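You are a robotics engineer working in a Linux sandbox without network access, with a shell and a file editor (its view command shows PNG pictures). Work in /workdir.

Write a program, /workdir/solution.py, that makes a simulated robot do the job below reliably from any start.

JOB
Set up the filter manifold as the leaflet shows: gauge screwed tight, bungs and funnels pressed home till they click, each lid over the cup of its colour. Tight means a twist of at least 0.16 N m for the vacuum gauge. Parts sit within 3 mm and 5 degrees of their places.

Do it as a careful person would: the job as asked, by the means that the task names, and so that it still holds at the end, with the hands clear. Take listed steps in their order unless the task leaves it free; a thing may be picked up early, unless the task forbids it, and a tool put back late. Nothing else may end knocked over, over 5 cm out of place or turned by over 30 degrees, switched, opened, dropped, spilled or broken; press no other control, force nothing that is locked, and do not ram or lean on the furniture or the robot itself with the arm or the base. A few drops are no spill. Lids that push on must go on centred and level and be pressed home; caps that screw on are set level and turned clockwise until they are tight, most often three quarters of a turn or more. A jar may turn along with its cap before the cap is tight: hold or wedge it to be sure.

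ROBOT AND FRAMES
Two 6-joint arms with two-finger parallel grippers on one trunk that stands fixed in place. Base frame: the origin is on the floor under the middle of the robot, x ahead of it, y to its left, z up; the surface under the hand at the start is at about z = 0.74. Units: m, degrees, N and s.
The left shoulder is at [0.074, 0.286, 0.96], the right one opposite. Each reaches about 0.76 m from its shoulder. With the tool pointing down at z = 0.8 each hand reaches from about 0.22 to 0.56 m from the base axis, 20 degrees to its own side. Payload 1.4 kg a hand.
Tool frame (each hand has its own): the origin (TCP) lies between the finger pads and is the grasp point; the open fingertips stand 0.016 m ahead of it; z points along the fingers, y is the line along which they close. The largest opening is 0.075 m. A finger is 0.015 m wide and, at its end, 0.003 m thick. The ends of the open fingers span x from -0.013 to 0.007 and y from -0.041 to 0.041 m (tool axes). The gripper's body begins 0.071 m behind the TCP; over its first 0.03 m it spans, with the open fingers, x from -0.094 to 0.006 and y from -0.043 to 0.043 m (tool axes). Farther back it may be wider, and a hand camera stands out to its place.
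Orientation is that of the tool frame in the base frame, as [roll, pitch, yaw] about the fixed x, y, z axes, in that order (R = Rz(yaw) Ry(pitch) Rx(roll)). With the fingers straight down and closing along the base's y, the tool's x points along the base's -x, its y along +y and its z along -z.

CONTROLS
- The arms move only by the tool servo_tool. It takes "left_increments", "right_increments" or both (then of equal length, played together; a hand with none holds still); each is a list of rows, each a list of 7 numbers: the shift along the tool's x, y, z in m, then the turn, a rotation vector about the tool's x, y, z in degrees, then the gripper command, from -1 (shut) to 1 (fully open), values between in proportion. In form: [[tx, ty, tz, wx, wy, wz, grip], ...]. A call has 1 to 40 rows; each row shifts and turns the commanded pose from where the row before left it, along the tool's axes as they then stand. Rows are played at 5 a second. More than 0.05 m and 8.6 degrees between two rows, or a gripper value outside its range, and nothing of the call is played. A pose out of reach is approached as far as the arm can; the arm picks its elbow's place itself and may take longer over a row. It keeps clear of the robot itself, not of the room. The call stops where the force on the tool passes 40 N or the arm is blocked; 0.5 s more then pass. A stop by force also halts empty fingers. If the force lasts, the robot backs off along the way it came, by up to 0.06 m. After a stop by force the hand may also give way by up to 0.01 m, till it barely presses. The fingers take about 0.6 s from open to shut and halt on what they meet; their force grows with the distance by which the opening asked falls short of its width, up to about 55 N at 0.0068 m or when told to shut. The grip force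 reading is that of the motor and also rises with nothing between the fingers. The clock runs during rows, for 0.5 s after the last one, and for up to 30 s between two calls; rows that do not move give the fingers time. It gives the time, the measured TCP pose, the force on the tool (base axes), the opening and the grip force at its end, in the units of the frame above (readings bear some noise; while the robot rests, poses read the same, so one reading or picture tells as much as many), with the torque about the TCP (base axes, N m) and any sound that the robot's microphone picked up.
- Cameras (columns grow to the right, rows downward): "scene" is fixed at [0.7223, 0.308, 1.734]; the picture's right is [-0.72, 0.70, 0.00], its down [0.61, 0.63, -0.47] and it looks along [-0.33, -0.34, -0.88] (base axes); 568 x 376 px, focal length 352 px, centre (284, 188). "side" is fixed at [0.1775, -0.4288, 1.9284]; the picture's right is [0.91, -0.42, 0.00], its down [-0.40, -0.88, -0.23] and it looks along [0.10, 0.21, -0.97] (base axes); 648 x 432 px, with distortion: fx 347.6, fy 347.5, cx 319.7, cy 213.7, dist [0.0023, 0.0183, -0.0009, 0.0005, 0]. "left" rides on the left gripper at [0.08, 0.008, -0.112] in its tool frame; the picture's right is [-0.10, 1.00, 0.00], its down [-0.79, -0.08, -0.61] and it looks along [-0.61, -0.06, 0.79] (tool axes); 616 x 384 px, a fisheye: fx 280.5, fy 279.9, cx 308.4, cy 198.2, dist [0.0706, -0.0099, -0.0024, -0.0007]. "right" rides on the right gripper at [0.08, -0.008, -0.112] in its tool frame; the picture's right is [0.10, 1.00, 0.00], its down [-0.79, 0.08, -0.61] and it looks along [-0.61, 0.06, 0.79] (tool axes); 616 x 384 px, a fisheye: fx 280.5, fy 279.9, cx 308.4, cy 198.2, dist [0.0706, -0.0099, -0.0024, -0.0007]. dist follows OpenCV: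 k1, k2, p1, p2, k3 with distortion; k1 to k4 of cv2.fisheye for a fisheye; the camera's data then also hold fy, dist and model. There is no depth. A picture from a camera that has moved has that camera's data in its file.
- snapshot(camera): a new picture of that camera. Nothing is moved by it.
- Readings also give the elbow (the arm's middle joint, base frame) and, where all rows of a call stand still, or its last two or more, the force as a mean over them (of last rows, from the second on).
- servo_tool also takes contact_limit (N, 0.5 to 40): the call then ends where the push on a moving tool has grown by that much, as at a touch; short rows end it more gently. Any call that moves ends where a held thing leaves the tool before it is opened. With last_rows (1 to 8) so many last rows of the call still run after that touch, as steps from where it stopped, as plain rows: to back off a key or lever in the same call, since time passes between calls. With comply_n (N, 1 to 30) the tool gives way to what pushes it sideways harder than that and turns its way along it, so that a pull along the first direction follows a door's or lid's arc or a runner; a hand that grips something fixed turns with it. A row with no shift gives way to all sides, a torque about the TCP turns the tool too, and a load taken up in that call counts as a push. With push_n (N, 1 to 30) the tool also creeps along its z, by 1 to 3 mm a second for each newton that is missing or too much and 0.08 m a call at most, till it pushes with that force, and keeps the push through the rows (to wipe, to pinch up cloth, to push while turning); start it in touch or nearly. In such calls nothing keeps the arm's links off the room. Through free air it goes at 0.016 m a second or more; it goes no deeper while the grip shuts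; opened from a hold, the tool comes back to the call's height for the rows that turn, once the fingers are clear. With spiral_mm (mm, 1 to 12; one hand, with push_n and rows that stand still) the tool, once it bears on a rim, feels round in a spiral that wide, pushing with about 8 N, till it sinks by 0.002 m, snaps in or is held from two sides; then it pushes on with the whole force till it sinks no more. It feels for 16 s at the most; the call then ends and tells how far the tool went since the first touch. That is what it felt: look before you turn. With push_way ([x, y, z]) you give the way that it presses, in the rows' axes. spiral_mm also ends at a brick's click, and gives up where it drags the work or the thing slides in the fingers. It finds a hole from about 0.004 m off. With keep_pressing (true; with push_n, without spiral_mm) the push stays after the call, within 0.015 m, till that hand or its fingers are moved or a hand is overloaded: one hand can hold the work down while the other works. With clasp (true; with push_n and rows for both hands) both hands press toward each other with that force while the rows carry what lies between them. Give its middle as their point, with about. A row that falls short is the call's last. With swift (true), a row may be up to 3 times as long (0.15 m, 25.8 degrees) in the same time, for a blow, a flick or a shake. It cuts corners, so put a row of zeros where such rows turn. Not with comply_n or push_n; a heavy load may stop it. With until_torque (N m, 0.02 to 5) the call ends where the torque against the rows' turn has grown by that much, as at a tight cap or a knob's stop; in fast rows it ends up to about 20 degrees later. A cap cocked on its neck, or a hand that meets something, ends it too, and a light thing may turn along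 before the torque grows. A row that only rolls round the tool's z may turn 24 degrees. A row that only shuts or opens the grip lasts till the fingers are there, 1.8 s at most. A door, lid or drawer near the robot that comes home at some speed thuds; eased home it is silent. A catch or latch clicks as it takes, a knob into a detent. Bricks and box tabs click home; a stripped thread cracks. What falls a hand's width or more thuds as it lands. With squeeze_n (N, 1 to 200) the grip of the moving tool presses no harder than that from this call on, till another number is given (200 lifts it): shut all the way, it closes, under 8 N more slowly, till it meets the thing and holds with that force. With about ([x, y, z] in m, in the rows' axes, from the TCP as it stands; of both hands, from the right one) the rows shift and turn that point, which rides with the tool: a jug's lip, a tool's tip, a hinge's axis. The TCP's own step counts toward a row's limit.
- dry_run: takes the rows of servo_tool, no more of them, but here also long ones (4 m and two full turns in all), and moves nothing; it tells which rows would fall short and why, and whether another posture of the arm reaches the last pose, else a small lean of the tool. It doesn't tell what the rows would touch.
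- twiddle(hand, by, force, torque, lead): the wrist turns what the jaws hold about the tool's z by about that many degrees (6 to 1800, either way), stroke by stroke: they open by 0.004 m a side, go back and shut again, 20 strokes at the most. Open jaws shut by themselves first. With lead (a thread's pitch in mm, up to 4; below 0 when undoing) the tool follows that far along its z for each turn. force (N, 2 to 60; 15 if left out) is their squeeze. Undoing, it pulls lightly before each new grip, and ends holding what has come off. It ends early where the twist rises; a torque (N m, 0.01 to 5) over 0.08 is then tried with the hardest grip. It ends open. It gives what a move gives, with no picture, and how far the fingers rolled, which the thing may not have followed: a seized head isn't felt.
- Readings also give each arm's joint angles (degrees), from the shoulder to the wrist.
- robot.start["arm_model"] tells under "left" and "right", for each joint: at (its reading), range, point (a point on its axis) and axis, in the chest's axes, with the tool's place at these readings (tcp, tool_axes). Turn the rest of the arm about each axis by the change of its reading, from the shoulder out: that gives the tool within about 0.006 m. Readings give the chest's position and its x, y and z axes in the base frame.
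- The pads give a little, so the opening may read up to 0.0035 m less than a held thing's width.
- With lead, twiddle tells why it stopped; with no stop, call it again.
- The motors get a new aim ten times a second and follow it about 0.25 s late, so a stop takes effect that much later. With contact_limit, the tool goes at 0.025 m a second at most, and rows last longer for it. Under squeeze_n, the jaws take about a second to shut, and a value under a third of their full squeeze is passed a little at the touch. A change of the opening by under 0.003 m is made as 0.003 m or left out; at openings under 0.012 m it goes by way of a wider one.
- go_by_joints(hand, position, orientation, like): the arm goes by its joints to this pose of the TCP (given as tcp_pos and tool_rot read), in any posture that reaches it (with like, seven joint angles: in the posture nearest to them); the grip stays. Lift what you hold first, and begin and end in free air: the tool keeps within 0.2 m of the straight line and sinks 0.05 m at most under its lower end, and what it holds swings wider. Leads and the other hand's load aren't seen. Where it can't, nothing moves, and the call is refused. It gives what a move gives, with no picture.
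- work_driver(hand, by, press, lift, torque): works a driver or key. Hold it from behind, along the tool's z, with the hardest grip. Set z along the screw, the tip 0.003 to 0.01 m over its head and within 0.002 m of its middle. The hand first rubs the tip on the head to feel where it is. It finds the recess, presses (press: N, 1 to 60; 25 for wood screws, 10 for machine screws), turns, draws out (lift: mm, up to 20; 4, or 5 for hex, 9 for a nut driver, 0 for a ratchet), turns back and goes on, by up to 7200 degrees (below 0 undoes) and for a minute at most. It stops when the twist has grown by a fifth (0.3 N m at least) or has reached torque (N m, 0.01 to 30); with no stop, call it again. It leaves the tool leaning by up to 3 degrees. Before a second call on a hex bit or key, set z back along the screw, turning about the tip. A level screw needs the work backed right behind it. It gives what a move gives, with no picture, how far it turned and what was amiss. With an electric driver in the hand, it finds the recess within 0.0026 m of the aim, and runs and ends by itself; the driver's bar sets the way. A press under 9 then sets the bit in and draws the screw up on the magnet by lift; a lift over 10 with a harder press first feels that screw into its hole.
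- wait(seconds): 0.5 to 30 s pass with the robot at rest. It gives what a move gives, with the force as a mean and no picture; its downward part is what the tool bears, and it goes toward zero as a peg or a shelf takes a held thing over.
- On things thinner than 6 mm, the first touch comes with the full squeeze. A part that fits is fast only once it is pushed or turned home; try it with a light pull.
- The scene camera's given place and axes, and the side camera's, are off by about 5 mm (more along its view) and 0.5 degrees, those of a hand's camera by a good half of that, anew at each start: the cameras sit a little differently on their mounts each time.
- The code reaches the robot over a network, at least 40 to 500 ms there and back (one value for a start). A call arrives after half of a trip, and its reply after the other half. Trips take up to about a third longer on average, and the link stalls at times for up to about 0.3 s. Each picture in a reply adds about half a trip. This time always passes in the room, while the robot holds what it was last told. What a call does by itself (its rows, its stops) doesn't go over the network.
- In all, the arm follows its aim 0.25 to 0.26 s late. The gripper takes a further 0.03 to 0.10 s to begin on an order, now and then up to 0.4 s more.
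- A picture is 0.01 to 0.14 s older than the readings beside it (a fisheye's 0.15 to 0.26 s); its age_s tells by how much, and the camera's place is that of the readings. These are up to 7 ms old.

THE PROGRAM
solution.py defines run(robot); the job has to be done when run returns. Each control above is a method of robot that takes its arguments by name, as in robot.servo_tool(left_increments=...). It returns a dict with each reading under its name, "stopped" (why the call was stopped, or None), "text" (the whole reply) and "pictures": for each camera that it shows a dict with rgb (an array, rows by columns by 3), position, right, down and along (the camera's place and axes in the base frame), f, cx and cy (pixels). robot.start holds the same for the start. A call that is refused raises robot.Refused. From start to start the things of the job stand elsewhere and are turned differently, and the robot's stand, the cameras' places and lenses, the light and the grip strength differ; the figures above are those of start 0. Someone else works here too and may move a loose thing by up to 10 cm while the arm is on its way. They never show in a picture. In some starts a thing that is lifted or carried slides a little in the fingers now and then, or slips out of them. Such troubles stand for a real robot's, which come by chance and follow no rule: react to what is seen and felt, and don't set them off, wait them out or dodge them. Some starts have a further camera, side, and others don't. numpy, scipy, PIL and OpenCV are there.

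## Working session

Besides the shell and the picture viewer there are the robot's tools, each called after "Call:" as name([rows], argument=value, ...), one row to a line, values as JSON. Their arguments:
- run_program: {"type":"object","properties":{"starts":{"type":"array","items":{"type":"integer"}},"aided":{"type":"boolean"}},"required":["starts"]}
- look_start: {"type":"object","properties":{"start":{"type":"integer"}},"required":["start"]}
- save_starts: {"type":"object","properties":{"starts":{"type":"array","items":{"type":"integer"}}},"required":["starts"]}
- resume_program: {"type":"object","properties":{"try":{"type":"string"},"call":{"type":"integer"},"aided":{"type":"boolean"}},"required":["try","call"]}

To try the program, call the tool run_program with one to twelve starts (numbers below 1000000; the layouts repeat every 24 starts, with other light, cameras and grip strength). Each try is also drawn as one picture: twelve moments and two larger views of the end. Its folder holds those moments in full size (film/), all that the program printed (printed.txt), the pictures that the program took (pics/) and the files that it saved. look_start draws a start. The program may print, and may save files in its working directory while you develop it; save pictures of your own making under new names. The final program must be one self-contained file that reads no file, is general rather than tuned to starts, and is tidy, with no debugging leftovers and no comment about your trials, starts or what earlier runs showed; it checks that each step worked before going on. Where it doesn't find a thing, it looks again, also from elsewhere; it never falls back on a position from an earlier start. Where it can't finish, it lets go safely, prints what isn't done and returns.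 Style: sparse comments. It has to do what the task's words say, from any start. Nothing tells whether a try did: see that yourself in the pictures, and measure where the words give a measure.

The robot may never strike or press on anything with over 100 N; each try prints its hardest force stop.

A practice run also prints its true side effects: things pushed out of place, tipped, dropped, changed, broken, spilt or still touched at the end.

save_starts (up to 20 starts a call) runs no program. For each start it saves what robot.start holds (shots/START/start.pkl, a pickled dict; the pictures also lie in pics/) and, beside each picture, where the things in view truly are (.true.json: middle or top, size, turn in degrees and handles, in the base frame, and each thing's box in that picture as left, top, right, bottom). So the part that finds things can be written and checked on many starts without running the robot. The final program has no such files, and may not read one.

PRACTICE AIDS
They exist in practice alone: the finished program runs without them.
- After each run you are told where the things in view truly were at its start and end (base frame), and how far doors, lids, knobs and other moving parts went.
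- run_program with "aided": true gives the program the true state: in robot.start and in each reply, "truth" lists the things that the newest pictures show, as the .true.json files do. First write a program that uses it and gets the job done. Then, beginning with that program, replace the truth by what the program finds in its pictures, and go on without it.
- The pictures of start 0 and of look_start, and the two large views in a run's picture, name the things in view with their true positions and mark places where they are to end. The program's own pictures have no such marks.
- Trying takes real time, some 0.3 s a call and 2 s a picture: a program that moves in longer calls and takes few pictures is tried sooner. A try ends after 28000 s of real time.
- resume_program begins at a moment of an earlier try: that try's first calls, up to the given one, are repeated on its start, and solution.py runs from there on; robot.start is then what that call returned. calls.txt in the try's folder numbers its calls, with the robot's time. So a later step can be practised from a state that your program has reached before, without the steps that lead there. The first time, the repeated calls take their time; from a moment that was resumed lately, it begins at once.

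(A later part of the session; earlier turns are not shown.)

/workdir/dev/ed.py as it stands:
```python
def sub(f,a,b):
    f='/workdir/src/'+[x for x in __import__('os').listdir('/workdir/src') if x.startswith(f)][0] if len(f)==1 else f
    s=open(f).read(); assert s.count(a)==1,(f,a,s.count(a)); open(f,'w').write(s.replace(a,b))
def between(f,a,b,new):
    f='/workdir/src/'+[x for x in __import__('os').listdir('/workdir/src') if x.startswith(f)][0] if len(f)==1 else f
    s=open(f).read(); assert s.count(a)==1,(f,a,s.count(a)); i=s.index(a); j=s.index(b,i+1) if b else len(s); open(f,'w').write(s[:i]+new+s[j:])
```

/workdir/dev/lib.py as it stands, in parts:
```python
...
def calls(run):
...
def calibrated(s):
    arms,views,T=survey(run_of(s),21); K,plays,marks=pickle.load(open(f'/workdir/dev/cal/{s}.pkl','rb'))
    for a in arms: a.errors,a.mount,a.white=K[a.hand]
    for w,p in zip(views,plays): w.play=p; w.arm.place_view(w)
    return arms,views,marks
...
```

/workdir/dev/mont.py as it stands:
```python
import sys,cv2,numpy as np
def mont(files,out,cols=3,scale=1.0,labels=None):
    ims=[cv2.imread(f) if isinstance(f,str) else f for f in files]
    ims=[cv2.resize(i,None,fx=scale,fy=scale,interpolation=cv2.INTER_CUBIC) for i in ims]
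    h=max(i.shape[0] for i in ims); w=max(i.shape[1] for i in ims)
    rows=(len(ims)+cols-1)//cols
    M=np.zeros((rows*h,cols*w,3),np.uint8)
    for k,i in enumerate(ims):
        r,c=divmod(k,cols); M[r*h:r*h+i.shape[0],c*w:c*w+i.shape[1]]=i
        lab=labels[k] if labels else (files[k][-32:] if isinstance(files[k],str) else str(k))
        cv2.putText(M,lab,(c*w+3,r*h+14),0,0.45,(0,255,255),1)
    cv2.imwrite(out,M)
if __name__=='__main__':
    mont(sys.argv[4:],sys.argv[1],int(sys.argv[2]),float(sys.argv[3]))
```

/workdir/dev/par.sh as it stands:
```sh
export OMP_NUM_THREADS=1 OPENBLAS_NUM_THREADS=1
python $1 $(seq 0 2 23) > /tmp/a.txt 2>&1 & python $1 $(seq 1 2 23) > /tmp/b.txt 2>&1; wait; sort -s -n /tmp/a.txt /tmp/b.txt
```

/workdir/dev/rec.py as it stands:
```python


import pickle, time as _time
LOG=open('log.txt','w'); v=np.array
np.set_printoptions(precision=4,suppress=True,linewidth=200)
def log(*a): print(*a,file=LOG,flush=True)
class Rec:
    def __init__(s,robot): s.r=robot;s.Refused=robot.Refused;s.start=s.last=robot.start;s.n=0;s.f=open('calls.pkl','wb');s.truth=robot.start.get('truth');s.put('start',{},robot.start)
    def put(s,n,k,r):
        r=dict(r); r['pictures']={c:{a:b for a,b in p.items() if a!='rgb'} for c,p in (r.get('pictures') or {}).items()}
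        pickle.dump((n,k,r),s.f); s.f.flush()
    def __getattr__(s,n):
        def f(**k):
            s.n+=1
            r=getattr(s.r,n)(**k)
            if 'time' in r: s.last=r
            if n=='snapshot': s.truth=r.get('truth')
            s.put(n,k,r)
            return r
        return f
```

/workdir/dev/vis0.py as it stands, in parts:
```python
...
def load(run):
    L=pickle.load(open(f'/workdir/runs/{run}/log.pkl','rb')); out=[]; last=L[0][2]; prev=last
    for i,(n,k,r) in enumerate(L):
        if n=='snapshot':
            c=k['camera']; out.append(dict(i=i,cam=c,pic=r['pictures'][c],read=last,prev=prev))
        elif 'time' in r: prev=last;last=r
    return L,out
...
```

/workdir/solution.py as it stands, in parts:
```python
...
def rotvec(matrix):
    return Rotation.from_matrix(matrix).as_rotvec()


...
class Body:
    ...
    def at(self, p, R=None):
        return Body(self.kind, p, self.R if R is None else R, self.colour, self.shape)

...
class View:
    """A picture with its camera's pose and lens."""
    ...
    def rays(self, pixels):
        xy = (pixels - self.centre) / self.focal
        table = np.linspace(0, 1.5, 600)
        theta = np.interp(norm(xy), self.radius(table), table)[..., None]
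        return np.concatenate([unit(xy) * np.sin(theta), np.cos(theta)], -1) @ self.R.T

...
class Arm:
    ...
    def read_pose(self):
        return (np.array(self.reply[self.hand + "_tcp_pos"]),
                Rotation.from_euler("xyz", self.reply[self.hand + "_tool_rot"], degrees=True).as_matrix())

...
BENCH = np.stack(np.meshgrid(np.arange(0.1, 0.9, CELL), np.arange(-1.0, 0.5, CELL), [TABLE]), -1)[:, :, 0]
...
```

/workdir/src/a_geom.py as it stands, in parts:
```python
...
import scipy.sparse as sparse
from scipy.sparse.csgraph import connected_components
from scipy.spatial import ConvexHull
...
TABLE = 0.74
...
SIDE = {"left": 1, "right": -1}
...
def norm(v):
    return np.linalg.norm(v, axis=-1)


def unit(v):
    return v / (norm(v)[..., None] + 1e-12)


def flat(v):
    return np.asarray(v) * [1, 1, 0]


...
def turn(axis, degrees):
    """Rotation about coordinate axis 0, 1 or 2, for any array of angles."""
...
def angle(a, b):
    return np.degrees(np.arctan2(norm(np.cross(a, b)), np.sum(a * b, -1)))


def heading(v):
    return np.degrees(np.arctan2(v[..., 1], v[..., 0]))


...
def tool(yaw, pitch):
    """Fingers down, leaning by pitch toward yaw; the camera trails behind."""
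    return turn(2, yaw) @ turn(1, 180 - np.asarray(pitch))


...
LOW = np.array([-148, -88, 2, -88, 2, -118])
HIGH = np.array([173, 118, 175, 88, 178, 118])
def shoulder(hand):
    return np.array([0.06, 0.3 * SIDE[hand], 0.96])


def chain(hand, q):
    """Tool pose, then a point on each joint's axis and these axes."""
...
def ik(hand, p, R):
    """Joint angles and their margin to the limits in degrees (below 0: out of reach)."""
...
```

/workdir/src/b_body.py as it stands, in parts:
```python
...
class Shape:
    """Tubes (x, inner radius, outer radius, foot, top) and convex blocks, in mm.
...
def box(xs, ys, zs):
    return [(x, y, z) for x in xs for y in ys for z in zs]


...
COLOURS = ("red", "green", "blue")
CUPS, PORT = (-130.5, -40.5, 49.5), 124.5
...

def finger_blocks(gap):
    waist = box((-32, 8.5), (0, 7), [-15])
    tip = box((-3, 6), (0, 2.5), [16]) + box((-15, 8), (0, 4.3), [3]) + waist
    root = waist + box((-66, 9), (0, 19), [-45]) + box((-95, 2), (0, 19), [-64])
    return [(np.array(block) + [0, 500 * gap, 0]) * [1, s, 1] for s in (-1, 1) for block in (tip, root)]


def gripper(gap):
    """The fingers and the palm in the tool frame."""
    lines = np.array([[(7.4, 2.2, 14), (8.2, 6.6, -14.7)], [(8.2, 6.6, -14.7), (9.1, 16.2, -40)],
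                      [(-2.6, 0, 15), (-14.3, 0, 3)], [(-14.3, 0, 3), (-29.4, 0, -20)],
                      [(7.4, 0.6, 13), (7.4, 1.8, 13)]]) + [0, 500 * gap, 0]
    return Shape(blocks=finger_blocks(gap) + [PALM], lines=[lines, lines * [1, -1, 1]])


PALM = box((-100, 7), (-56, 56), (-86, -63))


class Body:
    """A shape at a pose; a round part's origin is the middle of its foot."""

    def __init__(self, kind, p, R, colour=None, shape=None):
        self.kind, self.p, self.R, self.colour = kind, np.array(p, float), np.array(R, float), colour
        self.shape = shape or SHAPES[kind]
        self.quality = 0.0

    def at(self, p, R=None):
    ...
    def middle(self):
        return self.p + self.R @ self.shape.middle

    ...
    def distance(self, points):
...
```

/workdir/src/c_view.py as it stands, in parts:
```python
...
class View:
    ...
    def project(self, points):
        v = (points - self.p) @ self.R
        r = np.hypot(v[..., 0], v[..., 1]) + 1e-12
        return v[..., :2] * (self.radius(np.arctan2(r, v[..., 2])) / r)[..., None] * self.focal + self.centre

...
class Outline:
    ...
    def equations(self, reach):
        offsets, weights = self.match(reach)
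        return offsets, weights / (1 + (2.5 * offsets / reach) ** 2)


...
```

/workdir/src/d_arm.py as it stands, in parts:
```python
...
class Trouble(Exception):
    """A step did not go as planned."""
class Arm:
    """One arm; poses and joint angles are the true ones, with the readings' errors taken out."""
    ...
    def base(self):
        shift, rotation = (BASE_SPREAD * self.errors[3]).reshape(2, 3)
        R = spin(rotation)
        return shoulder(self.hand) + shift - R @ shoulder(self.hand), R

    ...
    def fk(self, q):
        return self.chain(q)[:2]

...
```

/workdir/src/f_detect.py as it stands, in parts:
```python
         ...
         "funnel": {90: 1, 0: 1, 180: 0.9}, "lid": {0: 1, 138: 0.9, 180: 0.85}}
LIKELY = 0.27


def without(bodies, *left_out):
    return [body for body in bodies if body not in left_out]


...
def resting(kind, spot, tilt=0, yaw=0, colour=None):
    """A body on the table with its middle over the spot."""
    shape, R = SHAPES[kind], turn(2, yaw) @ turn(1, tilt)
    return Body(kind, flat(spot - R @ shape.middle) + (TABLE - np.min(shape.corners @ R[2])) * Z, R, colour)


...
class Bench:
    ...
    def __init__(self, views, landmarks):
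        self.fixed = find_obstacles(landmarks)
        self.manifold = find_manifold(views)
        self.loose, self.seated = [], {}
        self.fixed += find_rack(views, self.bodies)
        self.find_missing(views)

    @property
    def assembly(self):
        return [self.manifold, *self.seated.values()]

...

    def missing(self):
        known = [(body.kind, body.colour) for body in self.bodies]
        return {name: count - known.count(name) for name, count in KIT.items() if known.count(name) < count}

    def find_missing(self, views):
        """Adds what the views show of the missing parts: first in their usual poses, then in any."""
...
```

```bash
cd /workdir && python - <<'EOF'
exec(open('dev/ed.py').read())
between('b','def finger_blocks(gap):','def gripper(gap)','''# A finger's sections: z, least and greatest x, thickness.
FINGER = np.array([(-64, -95, 2, 19), (-45, -66, 9, 19), (-15, -32, 8.5, 7), (3, -15, 8, 4.3), (16, -3, 6, 2.5)])
PALM = box((-100, 7), (-56, 56), (-86, -63))


def finger_blocks(gap):
    sections = [box((low, high), (500 * gap, 500 * gap + thickness), [z]) for z, low, high, thickness in FINGER]
    return [np.vstack(part) * [1, s, 1] for s in (-1, 1) for part in (sections[:3], sections[2:])]


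''')
sub('b','''PALM = box((-100, 7), (-56, 56), (-86, -63))


class Body''','class Body')
sub('f','''    def missing(self):''','''    def slot(self, kind, index):
        """A part of this kind at its place."""
        spot = np.array([PORT if kind == "gauge" else CUPS[index], 0, SEATS[kind][0]]) / 1000
        colour = COLOURS[index] if kind == "lid" else None
        return Body(kind, self.manifold.p + self.manifold.R @ spot, self.manifold.R, colour)

    def open_slots(self, kind):
        return [index for index in range(1 if kind == "gauge" else 3) if (kind, index) not in self.seated]

    def missing(self):''')
sub('f','return [self.manifold, *self.seated.values()]','return [self.manifold] + [self.slot(*place) for place in self.seated]')
sub('f','self.loose, self.seated = [], {}','self.loose, self.seated = [], []')
sub('f','''LIKELY = 0.27
''','''# In the leaflet's order: the height of each part's foot when it is home, and where it first meets its seat (mm).
SEATS = {"gauge": (58, 70), "bung": (64, 80), "support": (68, 92), "disc": (119, 124), "funnel": (116.5, 124),
         "lid": (184, 191.5)}
LIKELY = 0.27
''')
sub('f','''        self.find_missing(views)

''','''        self.find_missing(views)
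        self.area = ConvexHull([body.middle[:2] for body in self.loose] + list(self.manifold.corners[:, :2]))

''')
EOF
cat > src/g_plan.py <<'EOF'


# ---------------------------------------------------------------- keeping clear

def hand_balls():
    """Balls that fill the shut hand: place and radius, the room that each needs (mm), and its finger's side."""
    balls = []
    for z in (16, 10, 3, -6, -15, -25, -35, -45, -55, -64):
        low, high, thickness = (np.interp(z, FINGER[:, 0], column) for column in FINGER.T[1:])
        spots = [(x, thickness) for x in np.linspace(low, high, int((high - low) / 14) + 2)] + [(low, 0), (high, 0)]
        balls += [(x, side * y, z, 0, 2.5 - 0.06 * z, side) for x, y in spots for side in (-1, 1)]
    balls += [(*spot, 14, 7, 0) for spot in box((-84, -57, -31, -4), (-32, -11, 11, 32), (-78, -98))]
    balls += [(-44, 0, z, 33, 8, 0) for z in (-120, -145, -170, -190)]
    balls += [(x, 0, -128, 14, 5, 0) for x in (5, 28, 50, 70)] + [(92, y, -126, 22, 6, 0) for y in (-8, 8)]
    return np.array(balls) / [1000, 1000, 1000, 1000, 1000, 1]


BALLS = hand_balls()
LINK_SHARES = np.array([(1 - s, s, 0) for s in np.linspace(0.3, 1, 7)] + [(0, 0.5, 0.5)])
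RADII = np.r_[BALLS[:, 3], [0.043] * len(LINK_SHARES)]
NEEDS = np.r_[BALLS[:, 4], [0.008] * len(LINK_SHARES)]
TRUNK = Body("trunk", np.zeros(3), np.eye(3), shape=Shape(
    blocks=[box((-200, 168), (-430, 430), (0, 858)), box((-200, 100), (-360, 360), (0, 1020))]))
HOVER = 0.07


def arm_balls(arm, q, gap):
    p, R, joints, _ = arm.chain(q)
    local = BALLS[:, :3] + np.multiply.outer(gap, BALLS[:, 5:] * Y / 2)
    return np.concatenate([p[:, None] + local @ R.transpose(0, 2, 1), LINK_SHARES @ joints[:, 2:5]], 1)


def clearance(points, bodies, reach, floor=TABLE - 0.003):
    """How far each point is from the floor and from the bodies; right up to the given reach."""
    least = points[..., 2] - floor
    for body in bodies:
        corners = body.corners
        near = points[..., 2] - reach < corners[:, 2].max()
        for k in (1, 0):
            near &= (points[..., k] + reach > corners[:, k].min()) & (points[..., k] - reach < corners[:, k].max())
        if near.any():
            least[near] = np.minimum(least[near], body.distance(points[near]))
    return least


def slack(arm, q, bodies, floor=TABLE - 0.003):
    """For each posture, the room that the arm and its load have to spare."""
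    points, sizes = arm_balls(arm, q, arm.gap), RADII + NEEDS
    if arm.held:
        p, R = arm.fk(q)
        points = np.concatenate([points, p[:, None] + arm.held.corners[::2] @ R.transpose(0, 2, 1)], 1)
        sizes = np.r_[sizes, np.zeros(points.shape[1] - len(sizes))]
    return np.min(clearance(points, [TRUNK, *bodies], sizes + 0.03, floor) - sizes, 1)


def raised(arm, q):
    """Postures above and behind the given one, the nearest first."""
    p, R = arm.fk(q)
    lift, back = np.array([(z, r) for z in (0, 0.04, 0.08, 0.13, 0.19, 0.26) for r in (0, 0.07, 0.16)]).T[:, :, None]
    shifts = lift * Z - back * unit(flat(p - shoulder(arm.hand)))
    return np.clip(arm.ik(p + shifts[np.argsort(norm(shifts))], R + 0 * lift[:, None])[0], LOW + 1, HIGH - 1)


def find_path(arm, goal, bodies):
    """Postures that lead to the goal, well above the bench except near both ends."""
    start = arm.joints
    ends = arm.fk(np.array([start, goal]))[0]
    given = np.minimum(slack(arm, np.array([start, goal]), bodies), 0.004) - 0.003

    def free(q):
        away = norm(arm.fk(q)[0][:, None] - ends)
        floor = TABLE - 0.003 + np.clip(0.4 * away.min(1, keepdims=True) - 0.01, 0, 0.06)
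        return slack(arm, q, bodies, floor) > np.minimum((given + 0.2 * away).min(1), 0.02)

    nodes = np.vstack([raised(arm, q) for q in (start, (start + goal) / 2, goal)])
    nodes = np.vstack([start, goal, nodes[free(nodes)]])
    marks = arm_balls(arm, nodes, arm.gap)[:, ::12]
    lengths = norm(marks[:, None] - marks).max(2) + 0.01
    checked = set()
    while True:
        total, onward = dijkstra(lengths, indices=1, return_predecessors=True)
        if np.isinf(total[0]):
            raise Trouble("no free way for the arm")
        path = [0]
        while path[-1] != 1:
            path.append(onward[path[-1]])
        legs = set(zip(path, path[1:])) - checked
        if not legs:
            return nodes[path[1:]]
        for a, b in legs:
            if free(np.linspace(nodes[a], nodes[b], int(lengths[a, b] / 0.012) + 2)).all():
                checked.add((a, b))
            else:
                lengths[a, b] = lengths[b, a] = 0


# ---------------------------------------------------------------- choosing grasps

# Where each kind can be held: width, height of the fingers' lowest point, depth in the fingers (mm), cost.
GRIPS = {"gauge": [(48, 16, 4, 0)], "bung": [(38, 18.5, 11, 0)], "support": [(54, 35, 7, 0), (54, 37, 14, 0.5)],
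         "disc": [(40, 1.5, 12, 0)], "funnel": [(55.5, 45, 0, 0), (55.5, 30, 0, 0.1), (55.5, 58, 8, 0.4)],
         "lid": [(17.5, 13, 8, 0), (58, 2, 10, 1)]}
HOP = 1.5


class Grasps:
    """Tool poses in a part's frame: one row for each grip and lean, one column for each heading."""

    def __init__(self, kind):
        self.width, floor, depth, self.cost, lean = (np.array(
            [(*grip, lean) for grip in GRIPS[kind] for lean in np.arange(-180, 180, 6)]) / [1000, 1000, 1000, 1, 1]).T
        height = floor + (0.016 - depth) * abs(np.cos(np.radians(lean))) + 0.006 * abs(np.sin(np.radians(lean)))
        self.R = tool(np.arange(0, 360, 12), lean[:, None])
        self.p = height[:, None, None] * Z - depth[:, None, None] * self.R[..., 2]


GRASPS = {kind: Grasps(kind) for kind in GRIPS}


def opening(width):
    return width + 0.014


def way_out(R):
    """The steepest way along which open fingers come free."""
    return unit(Z - R[..., 1] * R[..., 2:, 1])


def pose_costs(arm, p, R, gap, body, others, rise=0.0):
    """How awkward it is to have the tool at each pose round the body; infinite where it can't be."""
    q, margin = arm.ik(p, R)
    margin = np.minimum(margin, arm.ik(p + rise * Z, R)[1])
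    cost = (0.4 * (angle(R[..., 2], -Z) / 45) ** 2 + 3 * R[..., 2, 1] ** 2 + 0.1 * (q[..., 5] / 100) ** 2
            + 0.2 * (q[..., 4] / 60 - 1.5) ** 2 + 0.3 * np.maximum(1 - margin / 6, 0) ** 2)
    fine = (margin > 1) & (R[..., 2, 2] < 0.2) & (abs(R[..., 2, 1]) < 0.7)
    balls, way = arm_balls(arm, q[fine], (gap + 0 * cost)[fine]), way_out(R[fine])[:, None]
    room = np.where(body.distance(balls).min(1, initial=1) > 0.001, 3.0, 0)
    for lift in np.linspace(0, HOVER, 4):
        alive = room > 1
        spare = clearance(balls[alive] + lift * way[alive], [TRUNK, *others], RADII + 3 * NEEDS) - RADII
        room[alive] = np.minimum(room[alive], np.min(spare / NEEDS, 1, initial=3))
    sight = np.linspace(p[fine] + R[fine] @ arm.mount[0], body.middle, 10)[1:-2]
    blind = clearance(sight, others, 0.002).min(0) < 0.001
    cost[fine] += np.where(room > 1, (3 - room) ** 2 / 2 + blind, np.inf)
    return np.where(fine, cost, np.inf)


class Stop:
    """A part at one pose, with each arm's best way to hold it there by each grasp."""

    def __init__(self, arms, body, others, rise=0.0):
        self.arms, self.body, self.grasps = arms, body, GRASPS[body.kind]
        frame = turn(2, heading(body.axis)) @ turn(1, angle(body.axis, Z))
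        self.p, self.R = body.p + self.grasps.p @ frame.T, frame @ self.grasps.R
        gap = opening(self.grasps.width)[:, None]
        costs = np.array([pose_costs(arm, self.p, self.R, gap, body, others, rise) for arm in arms])
        self.costs, self.headings = costs.min(2) + self.grasps.cost / 2, costs.argmin(2)

    def hold(self, choice):
        """Arm, width and tool pose for an index into the costs."""
        hand, grasp = np.unravel_index(choice, self.costs.shape)
        pose = grasp, self.headings[hand, grasp]
        return self.arms[hand], self.grasps.width[grasp], self.p[pose], self.R[pose]


def free_spots(bench, others, count):
    """Roomy spots on the table, within both arms' reach where possible."""
    spots = BENCH[::3, ::3].reshape(-1, 3)
    inside = -np.max(spots[:, :2] @ bench.area.equations[:, :2].T + bench.area.equations[:, 2], 1)
    spots = spots[(inside > -0.01) & (spots[:, 0] > 0.25)]
    room = np.minimum(clearance(spots + 0.03 * Z, others, 0.1, 0), 0.09)
    reaches = np.array([norm(flat(spots - shoulder(hand))) for hand in SIDE])
    worth = np.where(room > 0.05, room - 0.3 * np.maximum(reaches.max(0), 0.5) - np.maximum(reaches.min(0), 0.42), -9)
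    chosen = []
    while len(chosen) < count and worth.max() > -9:
        chosen.append(spots[worth.argmax()])
        worth[norm(spots - chosen[-1]) < 0.06] = -9
    return chosen


def best_route(start, relays, goal):
    """The cost and the stops of the cheapest way to carry a part, with a new grasp at each stop."""
    stops = [start, *relays, goal]
    costs = np.array([stop.costs.ravel() for stop in stops])
    links = np.min(costs[:, None] + costs, 2) + HOP
    total, onward = dijkstra(np.where(np.isinf(links), 0, links), indices=len(stops) - 1, return_predecessors=True)
    route = [0]
    while onward[route[-1]] >= 0:
        route.append(onward[route[-1]])
    return total[0], [stops[i] for i in route]


def find_route(arms, bench, start, goal):
    """The direct way if it is easy, else one by way of the table."""
    part, relays = start.body, []
    others = without(bench.bodies, part)
    cost, route = best_route(start, relays, goal)
    lying = [(tilt, yaw) for tilt in RESTS[part.kind] if tilt % 180 for yaw in range(0, 360, 30)]
    for enough, count, poses in ((2 * HOP + 0.3, 6, [(0, 0)]), (3 * HOP + 1.5, 3, lying[:12])):
        if cost > enough:
            relays += [Stop(arms, resting(part.kind, spot, *pose, part.colour), others)
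                       for spot in free_spots(bench, others, count) for pose in poses]
            cost, route = best_route(start, relays, goal)
    return cost, route
EOF
sed -i 's/import connected_components/import connected_components, dijkstra/' src/a_geom.py
cat > dev/simplan.py <<'EOF'
exec(open('/workdir/dev/lib.py').read())
def fake(s):
    B=pickle.load(open(f'/workdir/dev/cal/bench{s}.pkl','rb')); B.seated=[]; B.area=ConvexHull([b.middle[:2] for b in B.loose]+list(B.manifold.corners[:,:2]))
    K=pickle.load(open(f'/workdir/dev/cal/{s}.pkl','rb'))[0]; arms=[]
    for h in SIDE:
        a=Arm.__new__(Arm); a.hand=h; a.errors,a.mount,a.white=K[h]; a.held=None; arms.append(a)
    return arms,B
if __name__=='__main__':
  for s in map(int,sys.argv[1:]):
    arms,B=fake(s); t=time.time(); out=[]
    now={b:Stop(arms,b,without(B.bodies,b)).costs.min() for b in B.loose}
    for kind in SEATS:
        while B.open_slots(kind):
            goals={i:Stop(arms,B.slot(kind,i),B.bodies,(SEATS[kind][1]-SEATS[kind][0]+5)/1000) for i in B.open_slots(kind)}
            start=max((Stop(arms,b,without(B.bodies,b)) for b in B.loose if b.kind==kind),key=lambda s:s.costs.min() if s.costs.min()<99 else -1)
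            i=min((i for i in goals if goals[i].body.colour==start.body.colour),key=lambda i:best_route(start,[],goals[i])[0])
            c,route=find_route(arms,B,start,goals[i])
            txt=''
            for a,b in zip(route,route[1:]):
                k=(a.costs+b.costs).argmin(); txt+=a.hold(k)[0].hand[0]+'%.0f>%.0f'%(angle(a.hold(k)[3][:,2],-Z),angle(b.hold(k)[3][:,2],-Z))
            if c>2.8: out.append('%s:%s=%.1f'%(kind[:3],txt,c)+('[%.1f/%.1f r%.3f]'%(now[start.body],start.costs.min(),min(norm(flat(start.body.middle-shoulder(h))) for h in SIDE)) if start.costs.min()>1.5 else ''))
            B.loose.remove(start.body); B.seated.append((kind,i))
    print(s,'%.0fs'%(time.time()-t),*out,flush=True)
EOF
sh dev/par.sh dev/simplan.py
```

```text
0 22s fun:l48>42r6>6=3.9 fun:=inf[0.3/inf r0.560]
1 16s dis:=inf[inf/inf r0.697] fun:l32>60=2.9 lid:l30>30r12>12=3.4
2 25s bun:=inf[inf/inf r0.249] fun:l6>6r48>42=4.0
3 12s
4 13s fun:r22>72=2.8 fun:r17>78=3.1
5 25s bun:l0>0r0>0=3.0 sup:r60>60=4.7[2.5/2.5 r0.705] fun:l52>48r36>54=7.3[2.4/2.4 r0.693] fun:r13>84=3.8
6 27s fun:l32>30r36>54=4.5 fun:=inf[0.1/inf r0.566]
7 25s fun:l25>96=4.4 fun:=inf[0.1/inf r0.576]
8 14s fun:l0>90=3.4
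9 24s fun:l12>90=3.3 fun:l6>84=3.1 fun:l6>6r36>54=3.9 lid:l30>30r12>12=3.5
10 15s fun:l12>90=3.5
11 19s fun:r12>78=2.8 fun:=inf[inf/inf r0.701]
12 25s sup:=inf[inf/inf r0.748] dis:=inf[inf/inf r0.719] fun:l17>78=2.9 fun:r30>72=3.8 lid:l6>6r18>18=3.3
13 12s fun:r22>72=2.9
14 14s fun:r13>84=3.7
15 9s fun:r24>66=2.8 fun:r13>84=3.1
16 12s
17 14s dis:=inf[inf/inf r0.685] fun:l12>78=2.8 fun:l6>84=3.1
18 27s sup:=inf[inf/inf r0.739] sup:=inf[inf/inf r0.704] dis:r48>48=3.1 fun:r17>78=3.2 fun:r12>78=2.9 lid:l24>24r12>12=3.3
19 18s sup:r60>60=3.8[1.5/1.5 r0.714] dis:r42>42=3.6 fun:l36>90=6.0
20 14s dis:r48>48=3.1 fun:r12>78=2.9 lid:l36>36r0>0=3.6
21 17s fun:r32>60=4.3 fun:l27>66=3.1 fun:r38>60=3.7
22 19s sup:r28>84=3.6 dis:=inf[inf/inf r0.737] fun:r17>78=3.5
23 16s dis:r36>36=3.6 fun:l6>84=3.0 lid:l24>24r6>6=3.3
```

```bash
cd /workdir && export OMP_NUM_THREADS=1 OPENBLAS_NUM_THREADS=1 && cat > dev/t21.py <<'EOF'
__name__='x'; exec(open('/workdir/dev/simplan.py').read())
for s,kind in ((1,'disc'),(12,'disc'),(17,'disc'),(22,'disc'),(12,'support'),(18,'support')):
    arms,B=fake(s); a=arms[1]
    for b in [b for b in B.loose if b.kind==kind]:
        others=[o for o in without(B.bodies,b) if kind=='support' or o.kind!='support']
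        if Stop(arms,b,others).costs.min()<9: continue
        out=unit(flat(b.middle-shoulder('right'))); print(s,kind,'r %.3f'%norm(flat(b.middle-shoulder('right'))),b.middle,'base',a.base()[0]+a.base()[1]@shoulder('right')-shoulder('right'))
        G=np.array([(y,p,r) for y in range(-30,31,10) for p in range(30,76,3) for r in range(-115,116,10)])
        R=tool(heading(out)+G[:,0],G[:,1])@turn(2,G[:,2])
        for gap in (0,.03,.075):
            loc=(BALLS[:,:3]+gap*BALLS[:,5:]*Y/2)[BALLS[:,2]>.0029]; low=loc[(R[:,2]@loc.T).argmin(1)]
            for off in range(25,-31,-5):
                p=b.top+out*off/1e3-np.einsum('nij,nj->ni',R,low)-(.005*Z if off>20 else 0); q,m=a.ik(p,R); ok=m>1
                if not ok.any(): continue
                room=((clearance(arm_balls(a,q[ok],gap),others,RADII+3*NEEDS)-RADII)/NEEDS).min(1)
                if room.max()>1.2: print('   gap',gap,'off',off,'n',(room>1.2).sum(),G[ok][room.argmax()],'room %.1f margin %.1f'%(room.max(),m[ok][room.argmax()]),low[ok][room.argmax()]); break
EOF
python dev/t21.py
```

```text
1 disc r 0.697 [ 0.6616 -0.6513  0.745 ] base [-0.0042 -0.0011  0.    ]
   gap 0 off 25 n 74 [-10  57 -85] room 3.0 margin 4.0 [0.006  0.0025 0.016 ]
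   gap 0.03 off 25 n 138 [ 10  51 -85] room 5.2 margin 3.9 [0.006  0.0175 0.016 ]
   gap 0.075 off 25 n 246 [-10  57  75] room 5.2 margin 4.7 [ 0.006 -0.04   0.016]
12 disc r 0.719 [ 0.7707 -0.4068  0.745 ] base [-0.003   0.0017 -0.0007]
   gap 0 off 25 n 6 [ 30  60 -85] room 2.3 margin 5.1 [0.006  0.0025 0.016 ]
   gap 0.03 off 25 n 16 [ 30  66 -75] room 3.1 margin 5.9 [0.006  0.0175 0.016 ]
   gap 0.075 off 25 n 23 [ 30  66 -85] room 2.9 margin 3.9 [0.006 0.04  0.016]
17 disc r 0.685 [ 0.722  -0.4763  0.745 ] base [ 0.0019 -0.0007 -0.0013]
   gap 0 off 25 n 328 [-20  48  75] room 5.2 margin 13.7 [ 0.006  -0.0025  0.016 ]
   gap 0.03 off 25 n 403 [-30  57  65] room 5.2 margin 15.2 [ 0.006  -0.0175  0.016 ]
   gap 0.075 off 25 n 444 [-30  57  65] room 5.2 margin 7.6 [ 0.006 -0.04   0.016]
22 disc r 0.737 [ 0.7301 -0.6071  0.745 ] base [-0.0038  0.0014  0.0026]
   gap 0 off 20 n 3 [ 20  66 -75] room 1.9 margin 1.8 [0.006  0.0025 0.016 ]
   gap 0.03 off 20 n 6 [ 20  72 -75] room 2.1 margin 6.5 [0.006  0.0175 0.016 ]
   gap 0.075 off 25 n 1 [ 20  75 -85] room 1.5 margin 1.9 [0.006 0.04  0.016]
12 support r 0.748 [ 0.7863 -0.4786  0.768 ] base [-0.003   0.0017 -0.0007]
   gap 0 off 25 n 14 [ 20  72 -85] room 6.0 margin 3.8 [0.006  0.0025 0.016 ]
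   gap 0.03 off 25 n 4 [ 10  75 -85] room 7.3 margin 3.6 [0.006  0.0175 0.016 ]
   gap 0.075 off 20 n 9 [ 10  75 -75] room 10.3 margin 3.7 [0.006 0.04  0.016]
18 support r 0.739 [ 0.7268 -0.6177  0.768 ] base [ 0.0012 -0.0007 -0.0014]
   gap 0 off 25 n 91 [ 10  63 -95] room 5.1 margin 7.6 [-0.003   0.0025  0.016 ]
   gap 0.03 off 25 n 84 [ 0 72 65] room 5.3 margin 5.4 [ 0.006  -0.0175  0.016 ]
   gap 0.075 off 25 n 58 [  20   69 -105] room 5.7 margin 4.4 [-0.003  0.04   0.016]
18 support r 0.704 [ 0.6355 -0.7063  0.768 ] base [ 0.0012 -0.0007 -0.0014]
   gap 0 off 25 n 353 [ 10  54 -65] room 11.0 margin 9.3 [0.006  0.0025 0.016 ]
   gap 0.03 off 25 n 304 [  0  57 -65] room 12.0 margin 4.6 [0.006  0.0175 0.016 ]
   gap 0.075 off 25 n 173 [-30  66  65] room 11.7 margin 11.2 [ 0.006 -0.04   0.016]
```

```bash
cd /workdir && export OMP_NUM_THREADS=1 OPENBLAS_NUM_THREADS=1 && cat > dev/t22.py <<'EOF'
exec(open('/workdir/dev/lib.py').read())
arms,views,marks=calibrated(2); B=pickle.load(open(f'/workdir/dev/cal/bench2.pkl','rb'))
print([b.middle for b in B.loose if b.kind=='bung'])
ims=[]
for i in (0,8,6,9):
    w=views[i]; im=w.rgb[...,::-1].copy()
    for x,z,c in ((.168,.858,(0,0,255)),(.168,.74,(0,255,0))):
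        for u in w.project(np.array([[x,y,z] for y in np.arange(-.43,.431,.02)])): cv2.circle(im,tuple(u.round().astype(int).tolist()),2,c,-1)
    ims.append(im[::-1,::-1].copy())
for c in ('scene','side'):
    f=f'/workdir/shots/2/pics/000_{c}.png'
    if os.path.exists(f): ims.append(f)
mont(ims,'/workdir/view/a.png',2,1)
EOF
python dev/t22.py
```

```text
[array([0.2685, 0.0557, 0.754 ]), array([0.3597, 0.1287, 0.754 ]), array([0.1731, 0.0779, 0.754 ])]
```

View /workdir/view/a.png

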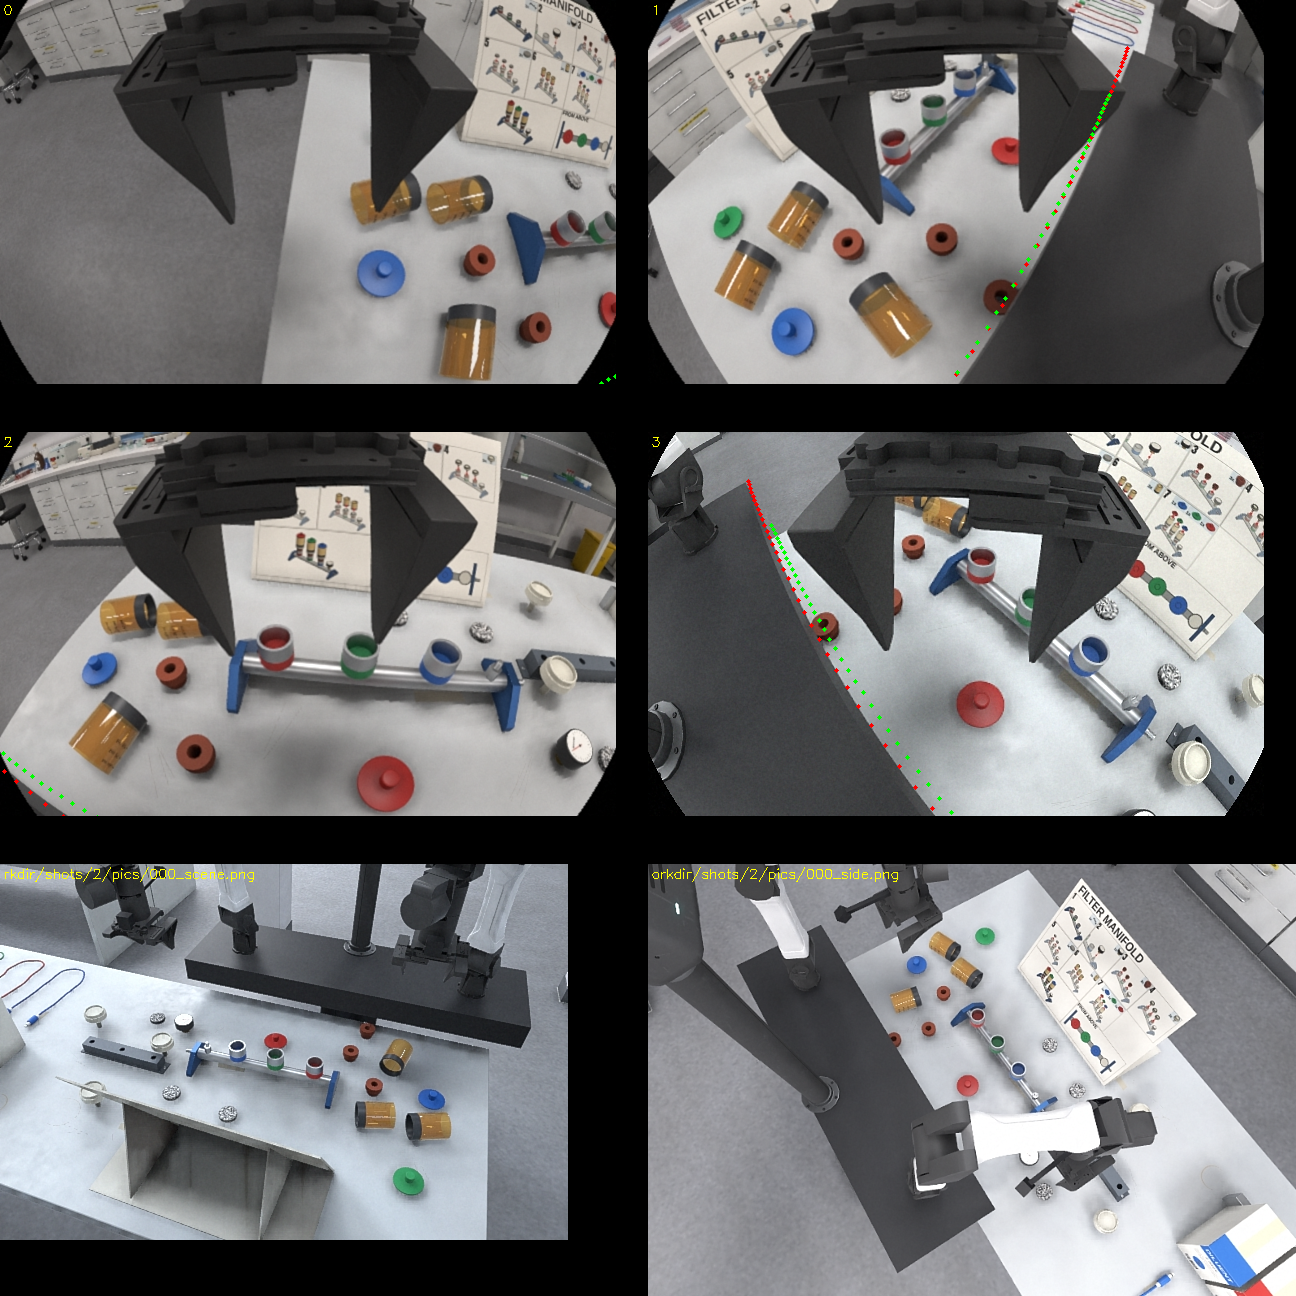

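```bash
cd /workdir && export OMP_NUM_THREADS=1 OPENBLAS_NUM_THREADS=1 && cat > dev/t23.py <<'EOF'
exec(open('/workdir/dev/lib.py').read())
S=pickle.load(open('/workdir/shots/2/start.pkl','rb')); w=View(S['pictures']['scene'])
for u in ((186,96),(186,112),(530,163),(524,182)):
    r=w.rays(np.array(u,float)); print(w.p+r*(.16-w.p[0])/r[0])
EOF
python dev/t23.py
cat > dev/e4.py <<'EOF'
def run(robot):
    global TRUNK
    T0=TRUNK; TRUNK=TRUNK.at([-1,0,0]); out=[]
    for h in SIDE:
        a=Arm(robot,h); rng=np.random.default_rng(0); n=0
        while n<150:
            p=v([rng.uniform(.165,.27),.078*SIDE[h]*rng.uniform(0,2),rng.choice([.775,.775,.8,.83])]); R=tool(rng.uniform(-180,180),rng.uniform(-45,45)); q,m=ik(h,p,R)
            if m<3: continue
            if (T0.distance(arm_balls(a,q[None],.075))-RADII).min()<-.025: continue
            n+=1; p0,R0=a.read_pose(); row=[*((p-p0)@R0),*np.degrees(rotvec(R0.T@R)),1.0]
            r=robot.dry_run(**{h+'_increments':[[float(x) for x in row]]}); out.append((h,q,r['text']))
    pickle.dump(out,open('dry.pkl','wb'))
EOF
cat src/*.py dev/rec.py dev/e4.py > solution.py
```

```text
[ 0.16   -0.4365  0.8695]
[ 0.16   -0.4452  0.8171]
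[0.16   0.4221 0.8655]
[0.16   0.4283 0.8101]
```

Call:
run_program(starts=[2], aided=true)

```text
start 2: the program ran to its end; ended at 23 s after 302 calls; force stops 0; side effects: none; picture: runs/017_start2/film.png
truly, at the start (base frame, m): vacuum manifold middle [0.395, -0.132, 0.78], turned -88.0 degrees; filter support middle [0.409, -0.373, 0.768], turned -50.0 degrees; porous disc middle [0.529, -0.152, 0.745], turned 49.0 degrees; red funnel lid middle [0.278, -0.133, 0.754], turned 78.0 degrees; filter support middle [0.37, -0.589, 0.768], turned 36.0 degrees; porous disc middle [0.294, -0.461, 0.745], turned 14.0 degrees; green funnel lid middle [0.567, 0.236, 0.754], turned 164.0 degrees; filter support middle [0.597, -0.431, 0.768], turned 68.0 degrees; porous disc middle [0.515, -0.295, 0.745], turned -76.0 degrees; blue funnel lid middle [0.346, 0.257, 0.754], turned -166.0 degrees; rubber bung middle [0.176, 0.078, 0.754], turned -158.0 degrees; filter funnel middle [0.448, 0.146, 0.768], turned -73.0 degrees; rubber bung middle [0.361, 0.13, 0.754], turned 32.0 degrees; filter funnel middle [0.261, 0.163, 0.768], turned -12.0 degrees; rubber bung middle [0.271, 0.057, 0.754], turned 18.0 degrees; filter funnel middle [0.441, 0.254, 0.768], turned -68.0 degrees
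truly, at the end (base frame, m): vacuum manifold middle [0.395, -0.132, 0.78], turned -88.0 degrees; filter support middle [0.409, -0.373, 0.768], turned -50.0 degrees; porous disc middle [0.529, -0.152, 0.745], turned 49.0 degrees; red funnel lid middle [0.278, -0.133, 0.754], turned 78.0 degrees; filter support middle [0.37, -0.589, 0.768], turned 36.0 degrees; porous disc middle [0.294, -0.461, 0.745], turned 14.0 degrees; green funnel lid middle [0.567, 0.236, 0.754], turned 164.0 degrees; filter support middle [0.597, -0.431, 0.768], turned 68.0 degrees; porous disc middle [0.515, -0.295, 0.745], turned -76.0 degrees; blue funnel lid middle [0.346, 0.257, 0.754], turned -166.0 degrees; rubber bung middle [0.176, 0.078, 0.754], turned -158.0 degrees; filter funnel middle [0.448, 0.146, 0.768], turned -73.0 degrees; rubber bung middle [0.361, 0.13, 0.754], turned 32.0 degrees; filter funnel middle [0.261, 0.163, 0.768], turned -12.0 degrees; rubber bung middle [0.271, 0.057, 0.754], turned 18.0 degrees; filter funnel middle [0.441, 0.254, 0.768], turned -68.0 degrees
```

```bash
cd /workdir && export OMP_NUM_THREADS=1 OPENBLAS_NUM_THREADS=1 && cat > dev/t24.py <<'EOF'
exec(open('/workdir/dev/lib.py').read())
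D=pickle.load(open('/workdir/runs/017_start2/dry.pkl','rb'))
print(D[0][2][:300]); print([d[2][:300] for d in D if 'body' in d[2]][0])
T=Body("trunk", np.zeros(3), np.eye(3), shape=Shape(blocks=[box((-200, 160), (-430, 430), (810, 870))]))
rows=[]
for h,q,t in D:
    a=Arm.__new__(Arm); a.hand=h; a.errors=np.zeros((4,6)); d=(T.distance(arm_balls(a,q[None],.075))-RADII)[0]; k=d.argmin(); rows.append((d[k]*1e3,'body' in t,k))
rows.sort()
print(''.join('X' if b else '.' for d,b,k in rows))
for d,b,k in rows:
    if (b and d>6) or (not b and d<6): print('%.0f'%d,b,(BALLS[k,:3]*1e3).round() if k<len(BALLS) else 'link',end='; ')
EOF
python dev/t24.py
```

```text
every row is in reach
left hand would fall short: row 1 (row 1: the arm would meet the robot's body; short by 0.008 m and 2.0 degrees; no clear posture reaches the last pose from here; it does with the tool turned by [-9.0, 12.0, -2.0] degrees about the base axes)
XXXXX.XXXXXXXXXXXXXXXXXXXX..XXXXXXXXXXXXXXX..XXX...XXXXXXXXXXXXXXX..XXXX.XXXXXXXXXXXXXXXXX.XXXXXX..XXX.X.XXXXXXXX......X.......XXX..........................................................................................................................................................................
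-32 False [-84. -32. -78.]; -18 False [  92.    8. -126.]; -18 False [  92.    8. -126.]; -15 False [  92.   -8. -126.]; -15 False [  92.   -8. -126.]; -13 False [  92.    8. -126.]; -13 False [  92.   -8. -126.]; -13 False [  92.   -8. -126.]; -11 False [  92.   -8. -126.]; -11 False [  92.   -8. -126.]; -10 False [ -44.    0. -190.]; -6 False [  92.   -8. -126.]; -3 False [  92.   -8. -126.]; -3 False [  92.   -8. -126.]; -1 False [-66.  19. -45.]; -0 False [-81. -19. -55.]; 3 False [  92.   -8. -126.]; 3 False [  92.   -8. -126.]; 4 False [  9.  15. -35.]; 4 False [  9.  15. -35.]; 4 False [  9. -15. -35.]; 5 False [  92.    8. -126.]; 5 False [  92.   -8. -126.]; 5 False [  92.   -8. -126.]; 5 False [  92.   -8. -126.]; 5 False [  92.   -8. -126.]; 6 False [  5. -19. -55.]; 6 True [  9. -19. -45.]; 6 True [  9. -19. -45.]; 7 True [8. 4. 3.]; 
```

```bash
cd /workdir && ls runs | head -30; grep -h "push\|snap" runs/01[0-3]*/log.txt | cut -c1-260 | head -24; python - <<'EOF'
import pickle,glob
for f in sorted(glob.glob('/workdir/runs/01[0-3]*/calls.pkl')):
    F=open(f,'rb')
    try:
        while 1:
            n,k,r=pickle.load(F)
            if 'snap' in r['text'] and n!='snapshot': print(f,{a:(len(b) if 'incr' in a else b) for a,b in k.items()},r.keys(),repr(r['text'][-200:])); break
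    except EOFError: pass
EOF
```

```text
003_start0
004_start0
004_start1
004_start6
004_start7
005_start48
006_start0
007_start0
008_start0
009_start0
009_start1
009_start14
009_start21
009_start4
010_start0
011_start0
012_start0
013_start0
014_start0
015_start24
015_start25
015_start26
015_start27
015_start28
015_start29
015_start30
015_start31
015_start32
015_start33
015_start34
104 push5 t 192.0 p [ 487.9 -342.   834.9] yaw -0 pitch 0.0 F [1.7, -0.4, 6.9] M [-0.2, -0.04, 0.04] gap 0.037 35.8 
106 push10 t 194.1 p [ 487.7 -341.7  834.5] yaw -0 pitch 0.1 F [3.8, -0.2, 10.7] M [-0.25, -0.05, 0.07] gap 0.037 35.8 
108 push15 t 196.2 p [ 487.5 -342.2  833.5] yaw -0 pitch 0.2 F [-0.9, 0.0, 13.3] M [-0.25, -0.06, 0.03] gap 0.037 35.6 
110 push20 t 198.3 p [ 487.  -342.1  832.5] yaw 0 pitch 0.5 F [2.3, 1.2, 19.1] M [-0.37, -0.04, 0.07] gap 0.037 36.1 
112 push28 t 200.4 p [ 485.  -342.1  830. ] yaw 0 pitch 0.6 F [3.5, 1.0, 28.0] M [-0.59, -0.06, 0.08] gap 0.037 35.5 
155 push5 t 247.7 p [ 487.  -341.7  850.9] yaw 0 pitch 15.0 F [0.6, -0.3, 6.1] M [-0.02, -0.04, -0.04] gap 0.053 21.4 
157 push15 t 249.8 p [ 487.  -341.6  848.5] yaw 0 pitch 15.1 F [0.5, -0.3, 16.6] M [-0.01, 0.03, 0.03] gap 0.053 21.8 heard: snap
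184 push5 t 491.2 p [ 491.7 -343.7  900.6] yaw 0 pitch 76.0 F [-2.8, 1.4, 5.9] M [0.07, 0.13, -0.04] gap 0.0546 25.8 
186 push10 t 493.8 p [ 495.9 -344.2  899.9] yaw 0 pitch 78.8 F [-6.2, 0.2, 10.1] M [0.05, 0.18, -0.08] gap 0.0543 27.2 
188 push15 t 496.4 p [ 500.6 -343.5  898.7] yaw 0 pitch 81.8 F [-9.8, 1.8, 12.2] M [0.13, 0.07, -0.09] gap 0.0539 26.5 
190 push20 t 498.7 p [ 505.6 -342.5  896.2] yaw 0 pitch 85.8 F [-10.5, 0.2, 14.6] M [0.17, 0.1, 0.09] gap 0.0537 27.8 
12 push5 t 517.5 p [ 489.5 -341.4  917.5] yaw -100 pitch 0.7 F [2.7, -1.5, 9.4] M [-0.17, 0.05, 0.01] gap 0.055 36.0 
14 push10 t 519.6 p [ 489.5 -340.9  917.2] yaw -100 pitch 0.8 F [0.9, -2.2, 9.1] M [-0.21, 0.09, 0.03] gap 0.055 36.5 
16 push15 t 521.7 p [ 489.2 -340.6  915.7] yaw -100 pitch 1.0 F [1.3, -2.8, 17.1] M [-0.22, 0.12, 0.02] gap 0.055 35.9 
18 push20 t 523.8 p [ 489.2 -340.   914.5] yaw -100 pitch 1.2 F [1.8, -2.9, 20.9] M [-0.24, 0.22, 0.02] gap 0.055 36.5 heard: snap
/workdir/runs/010_start0/calls.pkl {'right_increments': 6, 'push_n': 15, 'push_way': [0.24999295809909586, -0.009752991711525664, 0.9681985333874135]} dict_keys(['stopped', 'text', 'time', 'left_tcp_pos', 'left_tool_rot', 'left_ft_force', 'left_mean force', 'left_moment', 'left_finger_gap', 'left_grasp_force', 'left_joint angles', 'left_elbow', 'right_tcp_pos', 'right_tool_rot', 'right_ft_force', 'right_mean force', 'right_moment', 'right_finger_gap', 'right_grasp_force', 'right_joint angles', 'right_elbow', "right joints allow a turn about the tool's z of", 'chest position', 'chest axes', 'heard', 'truth', 'pictures']) "1729]\nright joints allow a turn about the tool's z of: [120.0, -110.0]\nchest position: [-0.0004, 0.0004, 0.96]\nchest axes: [[1.0, 0.0, 0.0003], [0.0, 1.0, -0.0002], [-0.0003, 0.0002, 1.0]]\nheard: snap"
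/workdir/runs/013_start0/calls.pkl {'right_increments': 6, 'push_n': 20} dict_keys(['stopped', 'text', 'time', 'left_tcp_pos', 'left_tool_rot', 'left_ft_force', 'left_mean force', 'left_moment', 'left_finger_gap', 'left_grasp_force', 'left_joint angles', 'left_elbow', 'right_tcp_pos', 'right_tool_rot', 'right_ft_force', 'right_mean force', 'right_moment', 'right_finger_gap', 'right_grasp_force', 'right_joint angles', 'right_elbow', "right joints allow a turn about the tool's z of", 'chest position', 'chest axes', 'heard', 'truth', 'pictures']) "1.167]\nright joints allow a turn about the tool's z of: [20.0, -210.0]\nchest position: [-0.0004, 0.0003, 0.96]\nchest axes: [[1.0, 0.0, 0.0003], [0.0, 1.0, -0.0002], [-0.0003, 0.0002, 1.0]]\nheard: snap"
```

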